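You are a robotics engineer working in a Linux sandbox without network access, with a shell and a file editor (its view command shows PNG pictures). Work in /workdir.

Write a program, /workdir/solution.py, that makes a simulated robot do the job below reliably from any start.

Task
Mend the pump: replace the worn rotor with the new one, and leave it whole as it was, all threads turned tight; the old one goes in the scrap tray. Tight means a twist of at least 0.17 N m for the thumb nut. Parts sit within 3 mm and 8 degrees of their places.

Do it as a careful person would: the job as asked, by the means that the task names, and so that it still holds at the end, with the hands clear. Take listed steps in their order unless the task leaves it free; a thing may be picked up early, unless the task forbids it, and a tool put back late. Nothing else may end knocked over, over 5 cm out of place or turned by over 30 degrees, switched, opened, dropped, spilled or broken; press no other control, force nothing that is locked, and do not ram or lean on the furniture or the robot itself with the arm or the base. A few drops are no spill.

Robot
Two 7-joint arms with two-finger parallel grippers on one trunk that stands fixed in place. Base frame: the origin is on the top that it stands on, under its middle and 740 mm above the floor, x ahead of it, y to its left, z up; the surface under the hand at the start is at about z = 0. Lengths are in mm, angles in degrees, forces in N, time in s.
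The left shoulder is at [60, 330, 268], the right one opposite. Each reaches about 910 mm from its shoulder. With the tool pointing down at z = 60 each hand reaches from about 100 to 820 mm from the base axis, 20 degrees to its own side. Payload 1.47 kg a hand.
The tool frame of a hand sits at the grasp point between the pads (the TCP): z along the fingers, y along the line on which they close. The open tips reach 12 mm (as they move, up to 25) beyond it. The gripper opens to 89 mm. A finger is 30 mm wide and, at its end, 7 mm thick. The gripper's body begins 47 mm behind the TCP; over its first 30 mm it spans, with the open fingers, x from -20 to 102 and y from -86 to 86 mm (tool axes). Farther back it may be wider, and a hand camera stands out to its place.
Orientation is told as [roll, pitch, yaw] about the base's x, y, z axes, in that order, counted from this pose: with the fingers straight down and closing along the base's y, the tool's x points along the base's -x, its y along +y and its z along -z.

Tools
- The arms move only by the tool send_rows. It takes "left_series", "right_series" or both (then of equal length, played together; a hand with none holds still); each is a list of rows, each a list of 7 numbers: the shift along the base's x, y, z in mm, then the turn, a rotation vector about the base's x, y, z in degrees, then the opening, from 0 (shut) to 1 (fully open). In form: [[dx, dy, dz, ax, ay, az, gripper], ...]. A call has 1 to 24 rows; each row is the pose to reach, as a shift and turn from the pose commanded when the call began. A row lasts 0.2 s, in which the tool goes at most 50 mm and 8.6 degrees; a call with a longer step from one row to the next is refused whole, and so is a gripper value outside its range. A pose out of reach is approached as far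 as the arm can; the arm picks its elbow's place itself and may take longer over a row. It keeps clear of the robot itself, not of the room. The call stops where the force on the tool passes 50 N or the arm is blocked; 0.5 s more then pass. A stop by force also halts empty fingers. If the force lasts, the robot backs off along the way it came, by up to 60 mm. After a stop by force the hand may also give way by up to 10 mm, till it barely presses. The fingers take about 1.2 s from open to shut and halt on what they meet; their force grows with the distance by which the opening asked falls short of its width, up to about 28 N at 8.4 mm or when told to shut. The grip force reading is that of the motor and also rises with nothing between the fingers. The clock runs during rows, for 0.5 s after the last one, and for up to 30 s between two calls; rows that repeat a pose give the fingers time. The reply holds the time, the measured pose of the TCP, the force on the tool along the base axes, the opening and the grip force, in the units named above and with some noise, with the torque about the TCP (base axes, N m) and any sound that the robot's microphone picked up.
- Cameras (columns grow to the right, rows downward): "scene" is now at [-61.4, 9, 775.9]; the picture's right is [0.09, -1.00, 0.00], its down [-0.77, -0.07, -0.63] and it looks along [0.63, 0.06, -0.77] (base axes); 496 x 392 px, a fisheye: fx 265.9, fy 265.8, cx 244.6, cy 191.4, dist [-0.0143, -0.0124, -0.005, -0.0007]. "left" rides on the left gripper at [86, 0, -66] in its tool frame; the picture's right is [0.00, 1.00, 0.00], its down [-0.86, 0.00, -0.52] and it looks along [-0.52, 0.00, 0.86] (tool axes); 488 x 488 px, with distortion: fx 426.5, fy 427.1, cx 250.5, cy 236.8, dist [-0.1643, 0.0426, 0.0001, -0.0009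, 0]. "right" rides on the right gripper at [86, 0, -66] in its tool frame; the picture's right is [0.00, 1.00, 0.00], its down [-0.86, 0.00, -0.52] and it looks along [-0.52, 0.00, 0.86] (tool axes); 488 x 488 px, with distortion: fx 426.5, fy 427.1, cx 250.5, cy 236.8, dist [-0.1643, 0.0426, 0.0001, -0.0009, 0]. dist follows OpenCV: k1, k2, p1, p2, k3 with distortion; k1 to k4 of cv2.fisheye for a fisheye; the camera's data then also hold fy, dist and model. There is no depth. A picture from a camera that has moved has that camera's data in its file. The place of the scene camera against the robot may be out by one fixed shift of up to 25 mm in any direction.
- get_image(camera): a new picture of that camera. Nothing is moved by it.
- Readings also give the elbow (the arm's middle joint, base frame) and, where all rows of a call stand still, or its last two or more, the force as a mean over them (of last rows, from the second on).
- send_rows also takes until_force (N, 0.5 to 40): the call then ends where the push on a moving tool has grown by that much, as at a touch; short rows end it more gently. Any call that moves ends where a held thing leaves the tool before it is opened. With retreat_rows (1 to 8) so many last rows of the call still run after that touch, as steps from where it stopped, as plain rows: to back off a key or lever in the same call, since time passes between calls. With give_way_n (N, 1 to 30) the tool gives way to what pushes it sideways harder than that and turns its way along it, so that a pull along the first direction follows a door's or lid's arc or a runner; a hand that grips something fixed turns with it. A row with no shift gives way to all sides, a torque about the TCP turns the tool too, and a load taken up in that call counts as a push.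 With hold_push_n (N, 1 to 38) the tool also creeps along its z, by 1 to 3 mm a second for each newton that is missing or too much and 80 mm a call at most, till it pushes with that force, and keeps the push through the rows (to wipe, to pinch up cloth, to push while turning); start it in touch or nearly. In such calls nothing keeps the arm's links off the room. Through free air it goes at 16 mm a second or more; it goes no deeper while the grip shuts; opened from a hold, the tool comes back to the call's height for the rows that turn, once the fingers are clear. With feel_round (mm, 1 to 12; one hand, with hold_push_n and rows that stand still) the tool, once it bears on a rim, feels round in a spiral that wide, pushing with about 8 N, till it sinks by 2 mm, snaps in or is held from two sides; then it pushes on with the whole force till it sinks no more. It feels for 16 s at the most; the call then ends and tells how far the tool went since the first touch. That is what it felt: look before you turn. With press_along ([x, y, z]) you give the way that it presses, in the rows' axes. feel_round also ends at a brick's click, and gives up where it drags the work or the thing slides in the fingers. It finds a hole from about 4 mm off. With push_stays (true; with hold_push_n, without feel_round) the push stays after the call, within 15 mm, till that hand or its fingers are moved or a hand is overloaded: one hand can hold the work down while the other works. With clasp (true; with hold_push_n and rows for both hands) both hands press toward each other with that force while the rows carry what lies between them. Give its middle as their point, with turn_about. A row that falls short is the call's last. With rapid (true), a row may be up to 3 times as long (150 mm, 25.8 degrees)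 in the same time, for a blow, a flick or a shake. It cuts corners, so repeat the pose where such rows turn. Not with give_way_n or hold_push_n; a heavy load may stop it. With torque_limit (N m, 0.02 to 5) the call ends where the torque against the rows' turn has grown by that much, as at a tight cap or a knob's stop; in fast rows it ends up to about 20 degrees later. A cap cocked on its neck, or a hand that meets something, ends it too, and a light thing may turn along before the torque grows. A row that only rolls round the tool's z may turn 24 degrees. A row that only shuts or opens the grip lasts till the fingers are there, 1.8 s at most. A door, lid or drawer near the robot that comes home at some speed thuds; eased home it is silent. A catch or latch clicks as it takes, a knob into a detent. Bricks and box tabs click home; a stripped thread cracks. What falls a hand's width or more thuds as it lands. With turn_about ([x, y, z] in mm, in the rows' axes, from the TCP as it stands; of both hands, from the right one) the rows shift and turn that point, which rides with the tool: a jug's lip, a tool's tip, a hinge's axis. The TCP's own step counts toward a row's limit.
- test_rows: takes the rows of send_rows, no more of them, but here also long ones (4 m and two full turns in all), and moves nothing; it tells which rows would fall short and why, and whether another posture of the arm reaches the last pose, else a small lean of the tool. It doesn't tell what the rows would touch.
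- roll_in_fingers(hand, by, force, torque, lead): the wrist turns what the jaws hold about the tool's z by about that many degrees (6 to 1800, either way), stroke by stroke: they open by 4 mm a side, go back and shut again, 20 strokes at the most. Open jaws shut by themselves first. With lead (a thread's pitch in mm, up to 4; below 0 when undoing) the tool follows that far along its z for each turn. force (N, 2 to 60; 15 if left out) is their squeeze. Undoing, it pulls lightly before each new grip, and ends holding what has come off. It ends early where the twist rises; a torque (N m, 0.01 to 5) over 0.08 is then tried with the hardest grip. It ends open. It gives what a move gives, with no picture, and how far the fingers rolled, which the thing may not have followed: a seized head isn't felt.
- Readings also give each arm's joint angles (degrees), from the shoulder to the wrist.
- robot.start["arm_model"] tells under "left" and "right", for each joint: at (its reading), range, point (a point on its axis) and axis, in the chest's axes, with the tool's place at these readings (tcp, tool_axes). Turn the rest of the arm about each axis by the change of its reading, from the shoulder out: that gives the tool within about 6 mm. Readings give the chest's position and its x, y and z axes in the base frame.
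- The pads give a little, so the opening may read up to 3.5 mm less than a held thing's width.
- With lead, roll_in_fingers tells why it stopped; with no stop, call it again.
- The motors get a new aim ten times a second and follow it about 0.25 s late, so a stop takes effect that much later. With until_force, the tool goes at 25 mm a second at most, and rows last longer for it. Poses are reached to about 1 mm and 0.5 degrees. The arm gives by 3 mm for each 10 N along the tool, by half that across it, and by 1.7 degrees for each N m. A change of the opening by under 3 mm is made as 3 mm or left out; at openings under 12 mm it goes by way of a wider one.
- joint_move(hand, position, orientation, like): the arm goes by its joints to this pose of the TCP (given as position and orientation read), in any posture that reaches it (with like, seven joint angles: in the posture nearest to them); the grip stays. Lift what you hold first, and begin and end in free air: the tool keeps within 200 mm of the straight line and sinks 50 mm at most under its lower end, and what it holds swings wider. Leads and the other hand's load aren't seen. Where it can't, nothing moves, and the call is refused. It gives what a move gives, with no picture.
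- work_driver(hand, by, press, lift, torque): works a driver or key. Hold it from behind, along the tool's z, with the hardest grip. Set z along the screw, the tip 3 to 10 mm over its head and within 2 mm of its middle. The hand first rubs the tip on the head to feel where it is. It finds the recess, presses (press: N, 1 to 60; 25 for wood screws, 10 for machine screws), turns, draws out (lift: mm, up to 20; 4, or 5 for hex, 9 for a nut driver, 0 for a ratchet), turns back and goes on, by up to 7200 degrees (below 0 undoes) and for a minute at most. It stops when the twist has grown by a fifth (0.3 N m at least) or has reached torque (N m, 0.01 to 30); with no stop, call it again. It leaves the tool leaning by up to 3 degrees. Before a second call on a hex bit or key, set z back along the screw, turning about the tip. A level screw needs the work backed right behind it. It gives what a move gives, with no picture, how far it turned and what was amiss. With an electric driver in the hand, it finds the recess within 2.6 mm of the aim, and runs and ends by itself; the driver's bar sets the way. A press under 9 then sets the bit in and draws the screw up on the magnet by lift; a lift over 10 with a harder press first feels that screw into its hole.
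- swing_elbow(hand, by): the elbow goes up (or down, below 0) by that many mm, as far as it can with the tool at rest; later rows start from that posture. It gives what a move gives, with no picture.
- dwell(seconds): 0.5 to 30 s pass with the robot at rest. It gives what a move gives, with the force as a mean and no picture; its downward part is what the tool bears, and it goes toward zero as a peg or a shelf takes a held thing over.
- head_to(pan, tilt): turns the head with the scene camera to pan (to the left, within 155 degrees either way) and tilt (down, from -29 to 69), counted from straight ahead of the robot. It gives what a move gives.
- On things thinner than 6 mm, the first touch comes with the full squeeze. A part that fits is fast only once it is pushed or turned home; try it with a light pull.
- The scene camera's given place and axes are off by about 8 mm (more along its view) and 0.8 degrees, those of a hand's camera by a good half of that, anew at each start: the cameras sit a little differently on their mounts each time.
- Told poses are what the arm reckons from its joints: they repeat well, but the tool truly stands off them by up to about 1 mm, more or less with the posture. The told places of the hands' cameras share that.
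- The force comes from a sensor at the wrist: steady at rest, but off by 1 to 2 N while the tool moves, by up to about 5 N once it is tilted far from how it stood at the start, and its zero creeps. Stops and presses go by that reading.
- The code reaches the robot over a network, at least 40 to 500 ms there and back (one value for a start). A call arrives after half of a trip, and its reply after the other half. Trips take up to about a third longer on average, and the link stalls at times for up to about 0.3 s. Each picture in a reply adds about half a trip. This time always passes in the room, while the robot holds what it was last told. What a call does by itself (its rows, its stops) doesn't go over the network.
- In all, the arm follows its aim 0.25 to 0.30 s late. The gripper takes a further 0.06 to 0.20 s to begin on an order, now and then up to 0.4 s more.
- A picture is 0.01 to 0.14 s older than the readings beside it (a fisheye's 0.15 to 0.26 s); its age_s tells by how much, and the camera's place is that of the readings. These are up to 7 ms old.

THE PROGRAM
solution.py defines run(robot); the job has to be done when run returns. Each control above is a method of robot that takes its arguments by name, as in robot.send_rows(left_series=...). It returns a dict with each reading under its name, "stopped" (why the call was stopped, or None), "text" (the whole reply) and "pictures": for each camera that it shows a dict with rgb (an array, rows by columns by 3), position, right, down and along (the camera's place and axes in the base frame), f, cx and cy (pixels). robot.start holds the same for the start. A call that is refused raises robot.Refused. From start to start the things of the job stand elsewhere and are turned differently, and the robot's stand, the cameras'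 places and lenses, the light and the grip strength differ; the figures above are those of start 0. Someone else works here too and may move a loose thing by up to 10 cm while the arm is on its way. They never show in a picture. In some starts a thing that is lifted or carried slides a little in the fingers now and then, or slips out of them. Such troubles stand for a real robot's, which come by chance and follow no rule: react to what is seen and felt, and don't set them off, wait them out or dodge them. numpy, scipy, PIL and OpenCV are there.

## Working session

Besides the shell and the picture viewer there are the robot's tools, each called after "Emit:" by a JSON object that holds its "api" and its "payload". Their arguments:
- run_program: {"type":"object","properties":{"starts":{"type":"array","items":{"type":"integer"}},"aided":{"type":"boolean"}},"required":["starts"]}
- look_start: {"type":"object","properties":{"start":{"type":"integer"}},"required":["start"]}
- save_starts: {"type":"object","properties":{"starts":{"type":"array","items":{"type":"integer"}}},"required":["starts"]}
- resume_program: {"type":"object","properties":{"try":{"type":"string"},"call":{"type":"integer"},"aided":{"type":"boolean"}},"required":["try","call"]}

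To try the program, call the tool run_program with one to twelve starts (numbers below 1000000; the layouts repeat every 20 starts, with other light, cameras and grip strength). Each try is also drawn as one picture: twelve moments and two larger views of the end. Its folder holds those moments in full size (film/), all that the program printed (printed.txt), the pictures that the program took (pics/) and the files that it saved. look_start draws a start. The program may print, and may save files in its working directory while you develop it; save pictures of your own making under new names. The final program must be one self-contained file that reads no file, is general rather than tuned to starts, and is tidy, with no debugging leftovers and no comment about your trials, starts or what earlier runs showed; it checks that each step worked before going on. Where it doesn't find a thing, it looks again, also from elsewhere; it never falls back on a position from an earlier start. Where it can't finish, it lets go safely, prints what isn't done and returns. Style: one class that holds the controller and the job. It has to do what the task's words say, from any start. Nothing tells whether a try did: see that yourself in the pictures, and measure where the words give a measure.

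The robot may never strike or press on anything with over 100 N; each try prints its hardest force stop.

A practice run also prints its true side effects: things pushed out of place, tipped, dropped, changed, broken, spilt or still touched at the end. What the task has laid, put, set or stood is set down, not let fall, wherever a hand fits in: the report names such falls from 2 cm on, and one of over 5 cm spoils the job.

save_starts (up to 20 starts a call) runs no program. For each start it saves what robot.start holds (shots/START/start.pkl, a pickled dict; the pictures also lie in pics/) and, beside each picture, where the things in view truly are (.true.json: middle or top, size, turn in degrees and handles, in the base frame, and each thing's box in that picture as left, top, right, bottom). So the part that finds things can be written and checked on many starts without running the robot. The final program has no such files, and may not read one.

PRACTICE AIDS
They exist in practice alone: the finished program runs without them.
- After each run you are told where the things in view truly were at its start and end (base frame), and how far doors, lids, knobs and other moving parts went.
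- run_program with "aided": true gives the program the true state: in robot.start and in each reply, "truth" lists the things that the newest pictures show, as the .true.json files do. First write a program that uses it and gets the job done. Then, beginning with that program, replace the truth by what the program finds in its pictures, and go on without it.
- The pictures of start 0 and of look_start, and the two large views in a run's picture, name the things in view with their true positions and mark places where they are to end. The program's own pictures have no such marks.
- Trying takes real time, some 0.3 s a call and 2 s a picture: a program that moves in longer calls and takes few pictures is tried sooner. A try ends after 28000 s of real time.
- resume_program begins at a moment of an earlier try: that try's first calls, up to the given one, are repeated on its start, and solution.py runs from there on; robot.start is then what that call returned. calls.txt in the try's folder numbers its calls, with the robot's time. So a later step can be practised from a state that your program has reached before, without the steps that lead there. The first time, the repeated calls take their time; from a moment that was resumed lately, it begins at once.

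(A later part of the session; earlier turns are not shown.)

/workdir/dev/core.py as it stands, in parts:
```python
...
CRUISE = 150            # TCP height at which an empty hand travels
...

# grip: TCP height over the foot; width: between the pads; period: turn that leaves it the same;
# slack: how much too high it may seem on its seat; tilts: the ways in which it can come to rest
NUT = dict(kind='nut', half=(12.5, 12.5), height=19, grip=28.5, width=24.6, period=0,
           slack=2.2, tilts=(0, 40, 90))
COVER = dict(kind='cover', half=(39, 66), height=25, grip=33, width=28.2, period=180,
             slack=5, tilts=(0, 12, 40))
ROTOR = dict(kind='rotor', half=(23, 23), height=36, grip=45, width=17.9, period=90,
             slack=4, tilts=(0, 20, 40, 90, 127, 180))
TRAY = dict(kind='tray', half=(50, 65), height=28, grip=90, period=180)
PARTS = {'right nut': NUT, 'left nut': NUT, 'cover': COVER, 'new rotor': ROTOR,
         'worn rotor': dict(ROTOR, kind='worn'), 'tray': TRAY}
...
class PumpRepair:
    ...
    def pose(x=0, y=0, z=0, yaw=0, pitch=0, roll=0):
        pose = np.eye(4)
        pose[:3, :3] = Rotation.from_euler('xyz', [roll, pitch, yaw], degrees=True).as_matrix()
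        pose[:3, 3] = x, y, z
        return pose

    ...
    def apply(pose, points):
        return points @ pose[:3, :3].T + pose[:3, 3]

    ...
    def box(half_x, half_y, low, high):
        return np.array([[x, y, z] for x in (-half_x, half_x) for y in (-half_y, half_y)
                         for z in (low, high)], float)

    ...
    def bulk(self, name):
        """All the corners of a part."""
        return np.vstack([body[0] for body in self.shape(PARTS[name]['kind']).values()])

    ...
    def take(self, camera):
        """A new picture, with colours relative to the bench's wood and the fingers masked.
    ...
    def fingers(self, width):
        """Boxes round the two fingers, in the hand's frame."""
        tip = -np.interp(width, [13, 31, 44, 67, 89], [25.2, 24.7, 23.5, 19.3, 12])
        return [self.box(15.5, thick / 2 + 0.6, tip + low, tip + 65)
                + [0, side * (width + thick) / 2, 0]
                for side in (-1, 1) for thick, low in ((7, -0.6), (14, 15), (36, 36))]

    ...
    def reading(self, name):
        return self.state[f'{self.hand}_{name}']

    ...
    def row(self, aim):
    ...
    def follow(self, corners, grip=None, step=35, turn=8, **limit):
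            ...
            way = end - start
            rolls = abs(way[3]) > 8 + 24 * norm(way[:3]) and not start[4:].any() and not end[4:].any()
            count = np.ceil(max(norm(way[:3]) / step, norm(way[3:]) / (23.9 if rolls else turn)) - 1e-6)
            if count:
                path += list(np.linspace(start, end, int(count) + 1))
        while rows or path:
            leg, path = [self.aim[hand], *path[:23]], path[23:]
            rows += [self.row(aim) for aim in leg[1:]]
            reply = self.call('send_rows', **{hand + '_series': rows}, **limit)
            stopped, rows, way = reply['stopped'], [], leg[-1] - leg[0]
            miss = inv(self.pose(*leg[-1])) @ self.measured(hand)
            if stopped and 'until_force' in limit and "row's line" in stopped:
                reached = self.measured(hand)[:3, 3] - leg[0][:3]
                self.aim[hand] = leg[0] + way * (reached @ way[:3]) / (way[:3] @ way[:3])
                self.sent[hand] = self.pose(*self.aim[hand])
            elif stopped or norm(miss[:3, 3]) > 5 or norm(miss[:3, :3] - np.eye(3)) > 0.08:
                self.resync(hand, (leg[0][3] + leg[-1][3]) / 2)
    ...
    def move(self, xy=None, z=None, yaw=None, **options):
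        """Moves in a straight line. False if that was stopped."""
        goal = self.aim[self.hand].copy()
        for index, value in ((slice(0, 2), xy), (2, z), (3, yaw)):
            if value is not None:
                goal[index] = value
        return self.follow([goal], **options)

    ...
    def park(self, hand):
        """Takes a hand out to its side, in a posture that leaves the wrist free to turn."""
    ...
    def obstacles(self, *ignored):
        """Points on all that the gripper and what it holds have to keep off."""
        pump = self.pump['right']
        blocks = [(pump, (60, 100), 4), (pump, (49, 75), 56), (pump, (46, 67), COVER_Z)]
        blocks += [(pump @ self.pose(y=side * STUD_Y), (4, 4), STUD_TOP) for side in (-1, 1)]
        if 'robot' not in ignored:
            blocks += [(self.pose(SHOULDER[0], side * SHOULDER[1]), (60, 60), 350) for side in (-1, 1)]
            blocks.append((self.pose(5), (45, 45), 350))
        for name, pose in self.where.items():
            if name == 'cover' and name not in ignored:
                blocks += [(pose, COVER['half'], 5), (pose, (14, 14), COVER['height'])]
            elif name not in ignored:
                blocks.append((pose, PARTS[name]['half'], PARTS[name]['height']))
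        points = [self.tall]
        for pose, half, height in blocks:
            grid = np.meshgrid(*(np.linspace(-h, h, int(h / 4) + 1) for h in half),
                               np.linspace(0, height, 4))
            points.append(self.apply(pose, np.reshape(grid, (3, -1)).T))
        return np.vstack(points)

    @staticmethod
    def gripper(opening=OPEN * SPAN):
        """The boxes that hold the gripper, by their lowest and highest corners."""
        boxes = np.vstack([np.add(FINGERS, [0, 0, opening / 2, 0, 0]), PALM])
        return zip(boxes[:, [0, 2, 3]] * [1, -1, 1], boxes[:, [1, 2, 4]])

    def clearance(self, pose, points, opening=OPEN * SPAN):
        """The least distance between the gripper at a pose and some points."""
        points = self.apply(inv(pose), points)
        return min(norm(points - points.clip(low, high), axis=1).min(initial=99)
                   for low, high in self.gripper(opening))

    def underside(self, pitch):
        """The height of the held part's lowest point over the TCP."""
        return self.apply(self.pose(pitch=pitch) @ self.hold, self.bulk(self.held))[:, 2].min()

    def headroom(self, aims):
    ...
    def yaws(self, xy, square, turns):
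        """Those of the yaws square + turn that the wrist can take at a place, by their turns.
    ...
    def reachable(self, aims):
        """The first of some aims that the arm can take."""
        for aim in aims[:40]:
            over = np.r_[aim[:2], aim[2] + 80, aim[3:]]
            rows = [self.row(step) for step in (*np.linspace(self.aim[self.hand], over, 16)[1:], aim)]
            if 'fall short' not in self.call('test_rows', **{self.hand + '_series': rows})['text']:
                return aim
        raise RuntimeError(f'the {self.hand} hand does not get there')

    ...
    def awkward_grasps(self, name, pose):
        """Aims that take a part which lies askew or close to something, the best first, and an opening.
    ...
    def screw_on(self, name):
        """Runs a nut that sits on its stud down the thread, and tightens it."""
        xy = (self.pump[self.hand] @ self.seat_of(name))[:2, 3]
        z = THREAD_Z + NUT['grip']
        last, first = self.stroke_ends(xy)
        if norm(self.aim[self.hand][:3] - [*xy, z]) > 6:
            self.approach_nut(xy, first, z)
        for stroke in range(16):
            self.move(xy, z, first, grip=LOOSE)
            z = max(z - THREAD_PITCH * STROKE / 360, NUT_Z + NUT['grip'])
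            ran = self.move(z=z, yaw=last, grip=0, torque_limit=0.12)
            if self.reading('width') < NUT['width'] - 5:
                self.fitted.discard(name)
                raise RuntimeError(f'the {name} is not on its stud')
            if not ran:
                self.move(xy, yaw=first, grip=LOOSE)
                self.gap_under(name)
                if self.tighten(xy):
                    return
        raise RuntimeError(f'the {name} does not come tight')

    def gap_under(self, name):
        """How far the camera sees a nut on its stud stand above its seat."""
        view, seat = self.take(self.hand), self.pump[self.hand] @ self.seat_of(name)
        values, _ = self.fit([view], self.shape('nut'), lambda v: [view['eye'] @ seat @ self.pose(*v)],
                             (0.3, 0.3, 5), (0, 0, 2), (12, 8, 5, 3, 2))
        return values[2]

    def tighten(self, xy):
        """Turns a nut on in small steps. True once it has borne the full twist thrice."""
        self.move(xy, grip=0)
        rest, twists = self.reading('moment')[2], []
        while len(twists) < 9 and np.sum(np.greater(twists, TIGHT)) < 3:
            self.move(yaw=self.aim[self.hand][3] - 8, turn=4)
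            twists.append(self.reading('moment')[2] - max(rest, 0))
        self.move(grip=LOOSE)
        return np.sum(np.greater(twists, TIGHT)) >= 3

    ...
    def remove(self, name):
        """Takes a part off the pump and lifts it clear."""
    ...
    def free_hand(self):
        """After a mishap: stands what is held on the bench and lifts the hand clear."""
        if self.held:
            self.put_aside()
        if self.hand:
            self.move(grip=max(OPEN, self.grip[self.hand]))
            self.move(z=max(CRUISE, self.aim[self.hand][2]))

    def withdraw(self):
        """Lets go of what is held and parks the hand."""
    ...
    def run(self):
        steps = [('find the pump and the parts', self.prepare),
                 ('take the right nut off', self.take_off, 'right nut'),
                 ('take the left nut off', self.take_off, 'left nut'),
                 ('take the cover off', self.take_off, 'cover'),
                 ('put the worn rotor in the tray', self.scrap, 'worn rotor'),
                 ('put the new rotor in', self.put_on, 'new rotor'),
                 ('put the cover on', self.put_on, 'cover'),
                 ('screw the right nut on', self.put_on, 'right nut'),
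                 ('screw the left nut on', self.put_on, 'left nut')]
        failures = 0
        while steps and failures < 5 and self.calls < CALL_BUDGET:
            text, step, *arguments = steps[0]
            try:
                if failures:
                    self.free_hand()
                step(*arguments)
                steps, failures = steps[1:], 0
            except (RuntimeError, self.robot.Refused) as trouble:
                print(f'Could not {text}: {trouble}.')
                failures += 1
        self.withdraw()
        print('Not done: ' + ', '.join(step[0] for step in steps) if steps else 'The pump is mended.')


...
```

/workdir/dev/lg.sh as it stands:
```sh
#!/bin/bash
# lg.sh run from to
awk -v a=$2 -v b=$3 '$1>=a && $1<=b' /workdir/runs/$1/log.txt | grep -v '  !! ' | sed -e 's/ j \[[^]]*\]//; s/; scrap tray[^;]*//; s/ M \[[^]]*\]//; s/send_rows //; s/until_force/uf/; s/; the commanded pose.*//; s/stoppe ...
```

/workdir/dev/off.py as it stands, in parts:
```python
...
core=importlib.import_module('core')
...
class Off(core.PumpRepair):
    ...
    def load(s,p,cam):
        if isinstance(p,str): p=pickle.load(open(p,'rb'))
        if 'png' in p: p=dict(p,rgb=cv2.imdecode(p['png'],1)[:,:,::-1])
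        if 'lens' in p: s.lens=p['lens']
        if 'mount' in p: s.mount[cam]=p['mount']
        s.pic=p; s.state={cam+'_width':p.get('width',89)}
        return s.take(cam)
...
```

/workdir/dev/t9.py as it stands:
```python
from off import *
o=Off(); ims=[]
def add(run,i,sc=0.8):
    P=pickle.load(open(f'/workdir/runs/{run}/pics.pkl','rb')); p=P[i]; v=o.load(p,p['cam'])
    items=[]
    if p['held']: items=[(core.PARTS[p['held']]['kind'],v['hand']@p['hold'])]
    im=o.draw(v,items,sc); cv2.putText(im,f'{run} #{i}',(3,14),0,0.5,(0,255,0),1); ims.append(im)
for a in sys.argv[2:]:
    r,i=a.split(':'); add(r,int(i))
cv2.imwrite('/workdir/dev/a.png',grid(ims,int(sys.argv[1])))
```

```bash
cd /workdir; bash dev/lg.sh 018_start43 118 134 260; cat dev/off.py; python3 - <<'E'
import pickle
S=pickle.load(open('/workdir/runs/018_start43/states.pkl','rb')); print(list(S)[-12:])
E
```

```text
 118  366.2 r  p [302.1 53.8 131.3] o [0.0 -0.2 3.7] F [0.0 -0.1 0.6] w 44.0 g 0.0 
 119  367.7 r  p [302.2 53.6 149.8] o [-0.2 0.1 3.7] F [-0.1 -0.2 0.4] w 44.0 g 0.1 
 119  367.7 >> take_off left nut
 119  367.7 >> stand_up left nut
 119  367.7 >> locate left nut
 119  367.7 >> inspect left nut [302.17  53.78]
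 120  369.0 r  p [301.9 53.7 149.7] o [-0.3 0.2 3.7] F [0.0 -0.2 0.4] w 44.0 g 0.0 
 121  369.0 PIC 17 right new rotor [431 -259 0] y-118 t0; pump cover [360 0 74] y-90 t0; thumb nut [338 48 75] y-77 t90; thumb nut [357 -162 0] y128 t0; worn rotor [360 0 56] y-90 t0
 121  369.0    match nut [407.2 48.0 0.0 0.0 0.0 0.0] q 0.19
 122  372.5 r  p [302.5 53.7 250.6] o [0.2 -0.1 3.8] F [0.1 -0.3 0.2] w 88.9 g 0.1 
 123  372.5 PIC 18 right new rotor [431 -259 0] y-118 t0; pump cover [360 0 74] y-90 t0; thumb nut [338 48 75] y-77 t90; thumb nut [357 -162 0] y128 t0; worn rotor [360 0 56] y-90 t0
 123  372.5 >> inspect left nut [359.91   0.63]
 124  374.8 r  p [360.1 0.2 200.0] o [-0.1 0.2 -11.0] F [0.0 -0.4 0.4] w 88.9 g 0.1 
 125  374.8 PIC 19 right new rotor [431 -259 0] y-118 t0; pump cover [360 0 74] y-90 t0; thumb nut [338 48 75] y-77 t90; thumb nut [357 -162 0] y128 t0; worn rotor [360 0 56] y-90 t0
 126  377.6 r  p [359.4 1.4 199.6] o [0.2 -0.3 -131.8] F [0.1 -0.2 0.5] w 88.9 g 0.0 
 127  377.6 PIC 20 right new rotor [431 -259 0] y-118 t0; pump cover [360 0 74] y-90 t0; thumb nut [338 48 75] y-77 t90; thumb nut [357 -162 0] y128 t0; worn rotor [360 0 56] y-90 t0
 128  380.5 r  p [360.7 -0.1 200.3] o [-0.2 -0.1 108.4] F [0.1 0.0 0.3] w 88.9 g 0.0 
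 129  380.5 PIC 21 right new rotor [431 -259 0] y-118 t0; pump cover [360 0 74] y-90 t0; thumb nut [338 48 75] y-77 t90; thumb nut [357 -162 0] y128 t0; worn rotor [360 0 56] y-90 t0
 129  380.5    examine left nut [347.7 50.6 91.4 -75.3 -59.1 88.7] tilt 89 q 0.99 (2 s)
 129  380.5 FOUND left nut at [-22 47 92] tilt 90 in 10 calls 
 129  380.5 >> free_hand
 129  380.5 >> take_off left nut
 129  380.5 >> stand_up left nut
 129  380.5 >> locate left nut
 129  380.5 >> inspect left nut [359.91   0.63]
 130  387.9 r  p [359.2 1.3 199.6] o [0.5 0.1 -1.0] F [-0.1 -0.2 0.6] w 88.9 g 0.0 
 131  387.9 PIC 22 right new rotor [431 -259 0] y-118 t0; pump cover [360 0 74] y-90 t0; thumb nut [338 48 75] y-77 t90; thumb nut [357 -162 0] y128 t0; worn rotor [360 0 56] y-90 t0
 132  390.8 r  p [360.5 0.1 200.0] o [-0.2 -0.1 -122.4] F [0.2 -0.1 -0.3] w 88.9 g 0.1 
 133  390.8 PIC 23 right new rotor [431 -259 0] y-118 t0; pump cover [360 0 74] y-90 t0; thumb nut [338 48 75] y-77 t90; thumb nut [357 -162 0] y128 t0; worn rotor [360 0 56] y-90 t0
 134  393.6 r  p [360.3 0.5 200.0] o [0.0 -0.3 118.1] F [0.0 -0.4 0.5] w 88.9 g 0.2 
import sys, pickle, numpy as np, cv2, json, glob
sys.path.insert(0,'/workdir/dev')
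np.set_printoptions(suppress=True,linewidth=200,precision=2)
import importlib
core=importlib.import_module('core')
from scipy.spatial.transform import Rotation as R
from numpy.linalg import inv,norm
NOM=np.eye(4); NOM[:3,:3]=R.from_euler('xyz',[148.86,0,90],degrees=True).as_matrix(); NOM[:3,3]=-86.4,0,66
class Off(core.PumpRepair):
    def __init__(s):
        s.mount={c:np.eye(4) for c in ('left','right','scene')}
        s.fitted={'right nut','left nut','cover','worn rotor'}; s.pump={}; s.where={}; s.held=None; s.sent={}; s.bias={}; s.lens={h:NOM for h in ('left','right')}
    def call(s,k,camera=None): return {'pictures':{camera:s.pic}}
    def measured(s,h): return s.pose(*s.pic['tcp'],*s.pic['ori'][::-1])
    def load(s,p,cam):
        if isinstance(p,str): p=pickle.load(open(p,'rb'))
        if 'png' in p: p=dict(p,rgb=cv2.imdecode(p['png'],1)[:,:,::-1])
        if 'lens' in p: s.lens=p['lens']
        if 'mount' in p: s.mount[cam]=p['mount']
        s.pic=p; s.state={cam+'_width':p.get('width',89)}
        return s.take(cam)
    def draw(s,v,items=(),sc=1.0):
        im=v['rgb'][:,:,::-1].copy()
        im=cv2.resize(im,None,fx=sc,fy=sc,interpolation=cv2.INTER_CUBIC)
        f=cv2.resize(v['free'],None,fx=sc,fy=sc)
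        cs,_=cv2.findContours(np.uint8(f<0.5),cv2.RETR_EXTERNAL,cv2.CHAIN_APPROX_NONE); cv2.drawContours(im,cs,-1,(255,0,255),1)
        for shape,pose in items:
            if isinstance(shape,str): shape=s.shape(shape)
            for _,px,*_ in s.outline(v,v['eye']@pose,shape):
                for p in px: cv2.circle(im,tuple(int(round(c)) for c in (p+.5)*sc-.5),1,(0,255,0),-1)
        return im
def grid(ims,cols):
    H=max(i.shape[0] for i in ims); W=max(i.shape[1] for i in ims)
    ims=[cv2.copyMakeBorder(i,0,H-i.shape[0],0,W-i.shape[1],0) for i in ims]
    while len(ims)%cols: ims.append(ims[0]*0)
    return np.vstack([np.hstack(ims[i:i+cols]) for i in range(0,len(ims),cols)])
[(85, 'take_off'), (85, 'locate'), (117, 'free_hand'), (119, 'take_off'), (119, 'locate'), (129, 'free_hand'), (129, 'take_off'), (129, 'locate'), (135, 'free_hand'), (135, 'take_off'), (135, 'locate'), (141, 'free_hand')]
```

```bash
cd /workdir/dev; cat > t20.py <<'E'
from off import *
S=pickle.load(open('/workdir/runs/018_start43/states.pkl','rb'))
o=Off(); vars(o).update(pickle.loads(S[129,'free_hand']))
name='left nut'; pose=o.where[name]; print(pose, o.pump['right'][:3,3], o.fitted)
print(o.awkward_grasps(name,pose))
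part=core.PARTS[name]; axis=pose[:3,2]
handle=o.apply(pose,np.array([0,0,10.])); print(handle)
pts=o.obstacles(name); near=pts[(norm(pts[:,:2]-handle[:2],axis=1)<60)&(pts[:,2]>80)]; print(len(near))
floor=o.apply(pose,o.bulk(name))[:,2].min(); print('floor',floor)
for _,yaw,strain in o.yaws(handle,np.degrees(np.arctan2(axis[1],axis[0])),range(0,360,15)):
    best=[]
    for pitch in range(-30,61,10):
        turn=o.pose(yaw=yaw,pitch=pitch); seen=axis@turn[:3,:3]; skew=np.degrees(np.arcsin(abs(seen[1])))
        for aside in (0,-5,5,-9,9):
          for depth in (17,20,22):
            tcp=handle+turn[:3,:3]@(aside,0,depth)
            best.append((round(o.clearance(o.pose(*tcp,yaw,pitch),pts,37),1),pitch,aside,depth,round(skew)))
    print(round(yaw),max(best))
E
python3 t20.py; python3 t9.py 3 018_start43:19 018_start43:20 018_start43:21
```

```text
[[  0.13  -0.2   -0.97 347.65]
 [ -0.5    0.84  -0.23  50.57]
 [  0.86   0.51   0.01  91.37]
 [  0.     0.     0.     1.  ]] [359.91   0.63   0.  ] {'worn rotor', 'cover'}
([], 37.0)
[337.93  48.22  91.48]
58
floor 79.15813206255957
-166 (np.float64(0.0), 60, 9, 22, 0)
-151 (np.float64(0.0), 60, 9, 22, 15)
-136 (np.float64(3.2), 30, -9, 22, 30)
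-121 (np.float64(2.9), 40, -9, 22, 45)
-106 (np.float64(1.1), 60, -9, 22, 60)
-91 (np.float64(0.0), 60, 9, 22, 75)
-76 (np.float64(0.0), 60, 9, 22, 89)
-61 (np.float64(0.0), 60, 9, 22, 75)
-46 (np.float64(0.4), 0, -9, 22, 60)
-31 (np.float64(5.1), 0, -9, 22, 45)
-16 (np.float64(0.0), 60, 9, 22, 30)
-1 (np.float64(0.0), 60, 9, 22, 15)
14 (np.float64(0.0), 60, 9, 22, 0)
29 (np.float64(0.1), 50, -9, 22, 15)
-271 (np.float64(0.0), 60, 9, 22, 75)
-256 (np.float64(0.0), 60, 9, 22, 89)
-241 (np.float64(0.0), 60, 9, 22, 75)
-226 (np.float64(2.3), 60, -5, 22, 60)
-211 (np.float64(5.8), 60, -9, 22, 45)
-196 (np.float64(1.9), 60, -5, 22, 30)
-181 (np.float64(0.0), 60, 9, 22, 15)
```

View /workdir/dev/a.png

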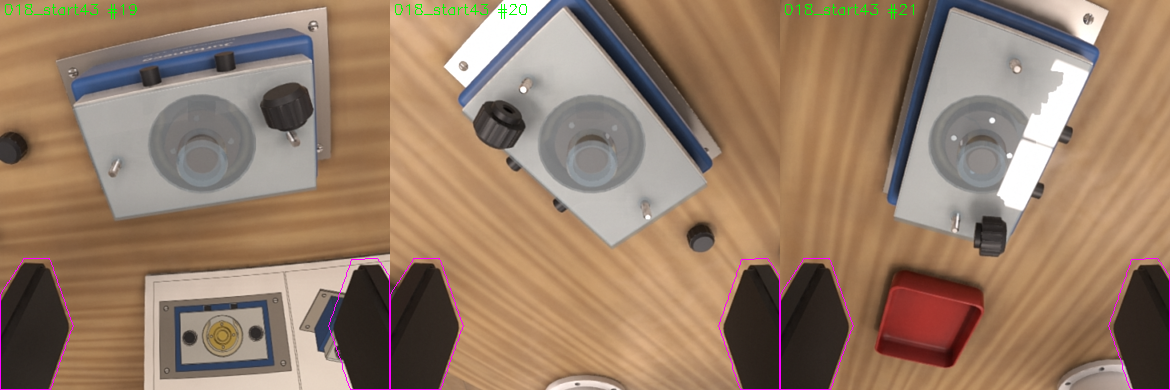

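```bash
cd /workdir/dev; cat >> t20.py <<'E'
for yaw in (-166,14):
  for aside in (-9,0,9):
    T=o.pose(*(handle+o.pose(yaw=yaw)[:3,:3]@(aside,0,22)),yaw)
    L=o.apply(inv(T),pts)
    for low,high in o.gripper(37):
        d=norm(L-L.clip(low,high),axis=1)
        if d.min()<3: print(yaw,aside,low,high,pts[d.argmin()],L[d.argmin()],d.min())
print({k:v[:3,3] for k,v in o.where.items()})
E
python3 t20.py | tail -22
```

```text
-76 (np.float64(0.0), 60, 9, 22, 89)
-61 (np.float64(0.0), 60, 9, 22, 75)
-46 (np.float64(0.4), 0, -9, 22, 60)
-31 (np.float64(5.1), 0, -9, 22, 45)
-16 (np.float64(0.0), 60, 9, 22, 30)
-1 (np.float64(0.0), 60, 9, 22, 15)
14 (np.float64(0.0), 60, 9, 22, 0)
29 (np.float64(0.1), 50, -9, 22, 15)
-271 (np.float64(0.0), 60, 9, 22, 75)
-256 (np.float64(0.0), 60, 9, 22, 89)
-241 (np.float64(0.0), 60, 9, 22, 75)
-226 (np.float64(2.3), 60, -5, 22, 60)
-211 (np.float64(5.8), 60, -9, 22, 45)
-196 (np.float64(1.9), 60, -5, 22, 30)
-181 (np.float64(0.0), 60, 9, 22, 15)
-166 -9 [-15. -26. -25.] [ 15.  26. -10.] [356.01  48.63  92.  ] [ -8.64   3.97 -21.48] 0.0
-166 0 [-15. -26. -25.] [ 15.  26. -10.] [336.96  23.68  92.  ] [  6.88  23.58 -21.48] 0.0
-166 9 [-15. -26. -25.] [ 15.  26. -10.] [336.96  23.68  92.  ] [ -2.12  23.58 -21.48] 0.0
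14 -9 [-15. -26. -25.] [ 15.  26. -10.] [336.96  23.68  92.  ] [  2.12 -23.58 -21.48] 0.0
14 0 [-15. -26. -25.] [ 15.  26. -10.] [336.96  23.68  92.  ] [ -6.88 -23.58 -21.48] 0.0
14 9 [-15. -26. -25.] [ 15.  26. -10.] [356.01  48.63  92.  ] [  8.64  -3.97 -21.48] 0.0
{'left nut': array([347.65,  50.57,  91.37]), 'cover': array([359.91,   0.63,  74.  ]), 'right nut': array([ 357.7 , -161.96,    0.  ]), 'worn rotor': array([359.91,   0.63,  56.  ]), 'tray': array([338.27, 257.13,   0.  ]), 'new rotor': array([ 432.43, -260.26,    0.  ])}
```

```bash
cd /workdir; grep -l "228  616.0 GAP" runs/018_*/log.txt; awk '$1>=222 && $1<=272' runs/018_start45/log.txt | grep -v '  !! ' | sed -e 's/ j \[[^]]*\]//; s/send_rows //' | cut -c1-170
```

```text
runs/018_start45/log.txt
 222  600.2 r {'torque_limit': 0.12} p [309.7 -102.1 108.6] o [-0.1 0.2 90.3] F [0.6 0.2 -0.5] M [0.00 0.12 0.03] w 24.5 g 27.7 
 223  603.9 r  p [309.8 -102.2 108.3] o [0.2 0.2 -5.5] F [-0.3 0.1 -0.4] M [-0.01 -0.07 0.02] w 35.7 g 0.0 
 224  607.8 r {'torque_limit': 0.12} p [309.6 -101.5 107.6] o [-0.1 0.1 90.2] F [-1.2 -0.1 0.2] M [-0.01 -0.14 0.02] w 24.5 g 27.6 
 225  611.5 r  p [309.3 -102.3 107.4] o [0.2 0.2 -5.6] F [-0.6 0.2 -0.3] M [-0.03 -0.08 -0.01] w 35.7 g 0.1 
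 226  613.9 r {'torque_limit': 0.12} p [309.6 -101.6 107.4] o [0.1 0.2 -60.4] F [-0.7 0.3 0.2] M [-0.01 0.03 -0.14] w 24.1 g 27.5 stopped in row 6 (right hand): the torqu
 227  616.0 r  p [309.1 -101.7 107.9] o [0.2 0.2 -5.2] F [-0.5 0.3 -0.5] M [-0.04 -0.06 -0.01] w 35.7 g 0.0 
 228  616.0 PIC 37 right new rotor [310 -50 56] y-180 t0; pump cover [310 -49 74] y-90 t0; thumb nut [190 40 0] y56 t0; thumb nut [310 -102 79] y105 t0; worn rotor [291 2
 228  616.0 GAP right nut 0.13 q 0.97
 228  616.0 >> tighten [ 309.57 -101.88]
 229  617.7 r  p [309.4 -101.7 108.2] o [0.2 0.1 -5.4] F [1.6 1.8 -0.4] M [-0.25 -0.03 0.10] w 24.8 g 27.5 
 230  619.0 r  p [309.4 -101.6 108.1] o [0.2 0.0 -12.9] F [-1.7 2.6 0.1] M [-0.15 0.02 0.21] w 24.8 g 28.3 
 231  620.3 r  p [309.4 -101.5 108.1] o [0.1 -0.2 -20.7] F [-1.7 2.2 0.3] M [-0.13 0.02 0.30] w 24.8 g 27.6 
 232  621.7 r  p [309.7 -101.6 108.0] o [0.0 -0.2 -28.9] F [-0.6 2.6 1.2] M [0.09 -0.10 0.31] w 24.8 g 28.0 
 233  623.0 r  p [310.3 -101.9 107.7] o [0.1 -0.1 -37.0] F [-0.8 0.5 3.1] M [-0.04 -0.01 0.20] w 24.8 g 28.1 
 234  624.3 r  p [310.0 -101.9 107.6] o [0.2 -0.1 -45.0] F [0.9 0.3 2.4] M [0.09 -0.09 0.14] w 24.5 g 28.1 
 235  625.5 r  p [310.0 -101.8 107.4] o [0.1 -0.1 -52.8] F [-0.5 0.4 3.1] M [0.03 0.05 0.29] w 24.5 g 27.1 
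 236  626.8 r  p [309.9 -101.7 107.4] o [0.1 -0.1 -60.7] F [0.7 1.1 -0.3] M [-0.04 0.04 0.45] w 24.5 g 27.4 
 237  628.1 r  p [309.8 -101.5 107.4] o [0.1 -0.1 -68.8] F [-0.2 0.6 -0.2] M [0.04 -0.01 0.21] w 24.8 g 28.0 
 238  629.3 r  p [309.8 -101.7 107.4] o [0.1 -0.4 -77.1] F [0.5 0.2 -0.2] M [-0.03 -0.05 0.22] w 24.8 g 27.3 
 239  630.4 r  p [309.9 -102.0 107.3] o [0.0 -0.4 -77.7] F [-0.2 0.0 -0.5] M [0.00 -0.03 -0.01] w 36.0 g 0.0 
 240  632.1 r  p [310.2 -102.1 107.0] o [0.1 0.0 -5.2] F [-0.3 0.1 -0.6] M [-0.01 -0.04 -0.01] w 36.0 g 0.1 
 241  634.1 r {'torque_limit': 0.12} p [310.0 -101.7 107.1] o [0.1 -0.3 -6.7] F [0.9 0.4 0.1] M [-0.07 -0.02 -0.16] w 24.8 g 27.8 stopped in row 4 (right hand): the torqu
 242  635.8 r  p [308.8 -101.6 107.0] o [0.1 -0.1 -5.6] F [-0.4 -0.1 -0.3] M [0.00 -0.06 0.00] w 35.7 g 0.1 
 243  635.8 PIC 38 right new rotor [310 -50 56] y-180 t0; pump cover [310 -49 74] y-90 t0; thumb nut [190 40 0] y56 t0; thumb nut [310 -102 79] y76 t0; worn rotor [291 20
 243  635.8 GAP right nut 0.08 q 1.00
 243  635.8 >> tighten [ 309.57 -101.88]
 244  637.6 r  p [308.7 -101.6 106.9] o [0.1 -0.1 -5.6] F [-0.8 0.2 -0.5] M [0.18 -0.10 0.07] w 24.8 g 27.8 
 245  638.9 r  p [309.5 -101.8 106.8] o [0.3 0.1 -12.8] F [-0.3 4.0 0.0] M [-0.07 -0.05 0.27] w 24.8 g 27.5 
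 246  640.1 r  p [309.4 -101.8 106.8] o [0.3 0.0 -21.0] F [-0.4 0.2 -0.5] M [0.05 -0.03 0.12] w 24.8 g 27.5 
 247  641.4 r  p [309.4 -101.8 106.8] o [0.3 0.1 -28.8] F [0.4 3.7 -0.6] M [-0.09 -0.06 0.23] w 24.1 g 28.0 
 248  642.7 r  p [309.3 -101.6 106.8] o [0.3 0.1 -36.7] F [-2.6 3.1 0.1] M [-0.02 0.06 0.28] w 24.8 g 27.8 
 249  644.0 r  p [309.6 -101.9 106.9] o [0.1 0.0 -44.8] F [0.0 0.7 0.0] M [-0.06 0.06 0.21] w 24.8 g 27.7 
 250  645.3 r  p [309.5 -101.7 106.9] o [0.1 0.1 -53.2] F [-0.2 0.6 -0.5] M [-0.01 -0.09 0.17] w 24.8 g 27.7 
 251  646.6 r  p [309.7 -102.0 106.9] o [0.1 0.1 -60.6] F [0.2 0.2 -0.4] M [-0.03 -0.02 0.30] w 24.1 g 27.6 
 252  647.9 r  p [309.6 -101.7 106.9] o [0.1 0.2 -68.7] F [-1.0 1.0 0.0] M [0.01 -0.01 0.24] w 24.8 g 27.8 
 253  649.2 r  p [309.7 -102.1 106.9] o [0.0 0.2 -77.1] F [0.0 0.3 -0.3] M [-0.03 0.11 0.20] w 24.8 g 28.2 
 254  650.5 r  p [309.7 -102.1 106.8] o [0.0 0.2 -77.2] F [-0.3 -0.1 -0.4] M [0.01 -0.05 0.00] w 36.0 g 0.1 
 255  652.1 r  p [309.4 -102.6 108.0] o [0.1 0.1 -5.2] F [-0.5 0.2 -0.5] M [-0.03 -0.09 -0.01] w 36.0 g 0.0 
 256  654.0 r {'torque_limit': 0.12} p [310.4 -102.1 108.1] o [0.2 0.1 -5.5] F [0.4 0.5 -0.3] M [0.03 -0.03 -0.06] w 24.5 g 27.4 stopped in row 3 (right hand): the torque
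 257  655.7 r  p [309.4 -102.0 107.7] o [0.2 0.1 -5.4] F [-0.4 0.0 -0.4] M [0.00 -0.05 0.00] w 35.7 g 0.0 
 258  655.7 PIC 39 right new rotor [310 -50 56] y-180 t0; pump cover [310 -49 74] y-90 t0; thumb nut [190 40 0] y56 t0; thumb nut [310 -102 79] y73 t0; worn rotor [291 20
 258  655.7 GAP right nut 0.13 q 1.00
 258  655.7 >> tighten [ 309.57 -101.88]
 259  657.4 r  p [309.0 -101.7 108.2] o [0.2 0.1 -5.4] F [1.4 2.4 -0.4] M [-0.24 -0.02 0.06] w 24.5 g 28.0 
 260  658.7 r  p [309.4 -101.6 108.1] o [0.1 -0.4 -13.1] F [-0.7 -0.5 0.3] M [0.08 -0.05 0.30] w 24.8 g 27.9 
 261  660.0 r  p [309.5 -101.6 108.1] o [0.1 -0.4 -20.9] F [0.1 0.7 -0.3] M [-0.08 -0.14 0.20] w 24.8 g 28.0 
 262  661.2 r  p [309.2 -101.5 108.1] o [0.1 -0.3 -29.1] F [0.0 0.1 -0.5] M [0.01 -0.02 0.08] w 24.5 g 27.9 
 263  662.5 r  p [308.9 -101.1 108.4] o [0.0 -0.3 -36.7] F [-1.7 0.5 -0.2] M [-0.01 0.07 0.39] w 24.5 g 28.6 
 264  663.8 r  p [309.0 -101.1 108.4] o [0.0 -0.3 -45.1] F [-0.7 0.0 -0.2] M [0.01 -0.06 0.32] w 24.8 g 27.6 
 265  664.9 r  p [309.0 -101.1 108.4] o [-0.1 -0.3 -45.2] F [-0.3 0.1 -0.2] M [-0.02 -0.07 0.00] w 36.0 g 0.1 
 266  666.2 r  p [309.0 -101.6 150.5] o [0.1 -0.2 -45.2] F [-0.6 -0.1 -0.6] M [0.01 -0.09 0.00] w 36.0 g 0.0 
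 266  666.2 >> put_on left nut
 266  666.2 >> stand_up left nut
 266  666.2 >> locate left nut
 266  666.2 >> inspect left nut [190.39  43.42]
 267  668.8 r  p [189.9 44.0 150.5] o [-0.1 -0.1 -39.6] F [0.2 -0.2 -0.6] M [0.03 0.01 -0.01] w 44.1 g 0.1 
 268  668.8 PIC 40 right new rotor [310 -50 56] y-180 t0; pump cover [310 -49 74] y-90 t0; thumb nut [190 40 0] y56 t0; thumb nut [310 -102 79] y72 t0; worn rotor [291 20
 268  668.8    match nut [189.5 40.0 0.0 0.0 0.0 0.0] q 1.00
 268  668.8 >> close_on left nut [189.5 40.0 0.0 0.0 0.0 0.0] [189.49  40.04  28.5  -45.     0.     0.  ] 0.50 20.60 28.60
 269  670.2 r  p [189.7 39.4 150.1] o [0.0 -0.1 -44.8] F [-0.3 0.1 -0.5] M [-0.02 -0.04 -0.01] w 44.1 g 0.0 
 270  675.5 r {'until_force': 6} p [189.4 39.3 43.1] o [-0.1 -0.1 -44.7] F [-0.4 0.2 -0.4] M [-0.03 -0.06 0.00] w 44.1 g 0.0 
 271  676.9 r {'until_force': 6} p [189.8 39.9 28.7] o [-0.1 -0.1 -44.7] F [-0.3 -0.1 -0.2] M [0.01 -0.04 -0.01] w 44.1 g 0.0 
 272  678.3 r  p [189.7 39.9 28.7] o [-0.1 -0.1 -44.7] F [-0.4 0.1 -0.3] M [0.00 -0.06 -0.01] w 24.5 g 27.9 
```

```bash
cd /workdir; cp dev/core.py dev/core_v3c.py; python3 - <<'E'
import re
p='/workdir/dev/core.py'; s=open(p).read()
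def rep(a,b,n=1):
    global s
    assert s.count(a)==n,(a,s.count(a)); s=s.replace(a,b)
rep('''# grip: TCP height over the foot; width: between the pads; period: turn that leaves it the same;
# slack: how much too high it may seem on its seat; tilts: the ways in which it can come to rest
NUT = dict(kind='nut', half=(12.5, 12.5), height=19, grip=28.5, width=24.6, period=0,
           slack=2.2, tilts=(0, 40, 90))
COVER = dict(kind='cover', half=(39, 66), height=25, grip=33, width=28.2, period=180,
             slack=5, tilts=(0, 12, 40))
ROTOR = dict(kind='rotor', half=(23, 23), height=36, grip=45, width=17.9, period=90,
             slack=4, tilts=(0, 20, 40, 90, 127, 180))
TRAY = dict(kind='tray', half=(50, 65), height=28, grip=90, period=180)
''','''# half, base: half sizes and height of the broad lower piece; grip: TCP height over the foot;
# width: between the pads; period: the turn that leaves it the same; slack: how much too high it
# may seem on its seat; tilts: the ways in which it can come to rest
NUT = dict(kind='nut', half=(12.5, 12.5), base=19, height=19, grip=28.5, width=24.6, period=0,
           slack=2.2, tilts=(0, 40, 90))
COVER = dict(kind='cover', half=(39, 66), base=5, height=25, grip=33, width=28.2, period=180,
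             slack=5, tilts=(0, 12, 40))
ROTOR = dict(kind='rotor', half=(23, 23), base=17, height=36, grip=45, width=17.9, period=90,
             slack=4, tilts=(0, 20, 40, 90, 127, 180))
TRAY = dict(kind='tray', half=(50, 65), base=28, height=28, grip=90, width=0, period=180)
''')
rep('''        """Points on all that the gripper and what it holds have to keep off."""
''','''        """Points on all that the gripper and what it holds have to keep off.

        Things are made of blocks: a pose, half sizes and a height. One with equal sizes is round.
        """
''')
rep('''        for name, pose in self.where.items():
            if name == 'cover' and name not in ignored:
                blocks += [(pose, COVER['half'], 5), (pose, (14, 14), COVER['height'])]
            elif name not in ignored:
                blocks.append((pose, PARTS[name]['half'], PARTS[name]['height']))
        points = [self.tall]
        for pose, half, height in blocks:
            grid = np.meshgrid(*(np.linspace(-h, h, int(h / 4) + 1) for h in half),
                               np.linspace(0, height, 4))
            points.append(self.apply(pose, np.reshape(grid, (3, -1)).T))
        return np.vstack(points)
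''','''        for name in set(self.where) - set(ignored):
            pose, part = self.where[name], PARTS[name]
            blocks += [(pose, part['half'], part['base']), (pose, [part['width'] / 2] * 2, part['height'])]
        points = [self.tall]
        for pose, half, height in blocks:
            grid = np.meshgrid(*(np.linspace(-h, h, int(h / 4) + 2) for h in half),
                               np.linspace(0, height, 4))
            grid = np.reshape(grid, (3, -1))
            if half[0] == half[1]:
                grid[:2] *= np.minimum(1, half[0] / (norm(grid[:2], axis=0) + 1e-9))
            points.append(self.apply(pose, grid.T))
        return np.vstack(points)
''')
rep('''        """The height of the held part's lowest point over the TCP."""
        return self.apply(self.pose(pitch=pitch) @ self.hold, self.bulk(self.held))[:, 2].min()
''','''        """The height over the TCP of the lowest point of the held part and the fingers."""
        corners = np.vstack([self.apply(self.hold, self.bulk(self.held)), self.box(15, 0, -25, 0)])
        return self.apply(self.pose(pitch=pitch), corners)[:, 2].min()
''')
rep('''        """The first of some aims that the arm can take."""
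        for aim in aims[:40]:
            over = np.r_[aim[:2], aim[2] + 80, aim[3:]]
            rows = [self.row(step) for step in (*np.linspace(self.aim[self.hand], over, 16)[1:], aim)]
''','''        """The first of some aims that the arm can take from above, and leave again."""
        for aim in aims[:40]:
            over = np.r_[aim[:2], max(CRUISE, aim[2] + 80), aim[3:]]
            path = *np.linspace(self.aim[self.hand], over, 16)[1:], (over + aim) / 2, aim
            rows = [self.row(step) for step in path]
''')
rep('''            self.move(z=max(CRUISE, self.aim[self.hand][2]))

    def withdraw''','''            if not self.move(z=max(CRUISE, self.aim[self.hand][2])):
                self.park(self.hand)

    def withdraw''')
rep('''                self.gap_under(name)
                if self.tighten(xy):
                    return
''','''                if self.gap_under(name) > NUT['slack']:
                    self.remove(name)
                    raise RuntimeError(f'the {name} binds before it is down')
                if self.tighten(xy):
                    return
''')
rep('''        self.move(xy, grip=0)
        rest, twists = self.reading('moment')[2], []
''','''        rest, twists = self.reading('moment')[2], []
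        self.move(xy, grip=0)
''')
rep("failures < 5","failures < 7")
open(p,'w').write(s)
E
cd dev; python3 t20.py | head -8; grep -h -A3 -B1 "the torque" ../runs/01[5-8]_*/log.txt | grep "torque_limit" | grep stopped | sed -e 's/ j \[[^]]*\]//; s/send_rows //' | awk '{print $9}' | sort -n | uniq -c | head -30
```

```text
[[  0.13  -0.2   -0.97 347.65]
 [ -0.5    0.84  -0.23  50.57]
 [  0.86   0.51   0.01  91.37]
 [  0.     0.     0.     1.  ]] [359.91   0.63   0.  ] {'cover', 'worn rotor'}
([array([334.82,  47.47, 115.04,  13.57, -30.  ,   0.  ]), array([ 327.17,   45.62,  112.52, -166.43,   50.  ,    0.  ]), array([ 330.89,   46.52,  114.12, -166.43,   40.  ,    0.  ]), array([329.43,  46.17, 112.28,  13.57, -10.  ,   0.  ]), array([ 334.82,   47.47,  115.04, -166.43,   30.  ,    0.  ]), array([ 328.  ,   45.82,  107.78, -166.43,   60.  ,    0.  ]), array([ 328.21,   42.93,  112.52, -151.43,   50.  ,    0.  ]), array([333.07,  47.05, 111.48,  13.57,   0.  ,   0.  ]), array([ 326.87,   48.5 ,  112.52, -181.43,   50.  ,    0.  ]), array([330.62,  46.46, 112.16,  13.57, -20.  ,   0.  ]), array([ 325.15,   41.26,  110.28, -151.43,   60.  ,    0.  ]), array([334.73,  48.3 , 115.04,  -1.43, -30.  ,   0.  ]), array([335.12,  46.69, 115.04,  28.57, -30.  ,   0.  ]), array([ 331.57,   44.76,  114.12, -151.43,   40.  ,    0.  ]), array([ 330.69,   48.4 ,  114.12, -181.43,   40.  ,    0.  ]), array([ 329.43,   46.17,  112.28, -166.43,   10.  ,    0.  ]), array([336.86,  47.96, 114.02,  13.57,  10.  ,   0.  ]), array([329.19,  48.44, 112.28,  -1.43, -10.  ,   0.  ]), array([330.25,  44.04, 112.28,  28.57, -10.  ,   0.  ]), array([ 333.07,   47.05,  111.48, -166.43,    0.  ,    0.  ]), array([ 330.62,   46.46,  112.16, -166.43,   20.  ,    0.  ]), array([332.93,  48.35, 111.48,  -1.43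,   0.  ,   0.  ]), array([333.54,  45.83, 111.48,  28.57,   0.  ,   0.  ]), array([ 334.73,   48.3 ,  115.04, -181.43,   30.  ,    0.  ]), array([ 335.12,   46.69,  115.04, -151.43,   30.  ,    0.  ]), array([337.03,  48.  , 115.24,  13.57,  20.  ,   0.  ]), array([330.41,  48.41, 112.16,  -1.43, -20.  ,   0.  ]), array([ 336.86,   47.96,  114.02, -166.43,  -10.  ,    0.  ]), array([ 327.71,   48.48,  107.78, -181.43,   60.  ,    0.  ]), array([331.32,  44.62, 112.16,  28.57, -20.  ,   0.  ]), array([336.66,  47.53, 112.05,  28.57,  10.  ,   0.  ]), array([ 330.25,   44.04,  112.28, -151.43,   10.  ,    0.  ]), array([332.54,  48.36, 112.74,  -1.43,  10.  ,   0.  ]), array([ 329.19,   48.44,  112.28, -181.43,   10.  ,    0.  ]), array([ 333.54,   45.83,  111.48, -151.43,    0.  ,    0.  ]), array([ 332.93,   48.35,  111.48, -181.43,    0.  ,    0.  ]), array([341.05,  48.97, 115.04,  13.57,  30.  ,   0.  ]), array([336.32,  48.26, 113.36,  -1.43,  20.  ,   0.  ]), array([340.41,  49.57, 113.87,  28.57,  20.  ,   0.  ]), array([ 337.03,   48.  ,  115.24, -166.43,  -20.  ,    0.  ]), array([ 330.41,   48.41,  112.16, -181.43,   20.  ,    0.  ]), array([ 331.32,   44.62,  112.16, -151.43,   20.  ,    0.  ]), array([ 336.66,   47.53,  112.05, -151.43,  -10.  ,    0.  ]), array([ 332.54,   48.36,  112.74, -181.43,  -10.  ,    0.  ]), array([344.98,  49.92, 114.12,  13.57,  40.  ,   0.  ]), array([340.75,  49.75, 115.04,  28.57,  30.  ,   0.  ]), array([ 341.05,   48.97,  115.04, -166.43,  -30.  ,    0.  ]), array([ 336.32,   48.26,  113.36, -181.43,  -20.  ,    0.  ]), array([ 340.41,   49.57,  113.87, -151.43,  -20.  ,    0.  ]), array([340.14,  48.17, 113.31,  -1.43,  30.  ,   0.  ]), array([344.3 ,  51.69, 114.12,  28.57,  40.  ,   0.  ]), array([ 340.75,   49.75,  115.04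, -151.43,  -30.  ,    0.  ]), array([ 340.14,   48.17,  113.31, -181.43,  -30.  ,    0.  ]), array([346.31,  52.78, 111.23,  28.57,  50.  ,   0.  ]), array([341.96,  48.12, 110.29,  -1.43,  40.  ,   0.  ])], 37.0)
[337.93  48.22  91.48]
80
floor 79.15813206255957
      1 107.0]
      3 107.1]
      2 107.3]
      4 107.4]
      2 107.6]
      4 107.7]
      1 107.9]
      1 108.0]
      2 108.1]
      1 108.3]
```

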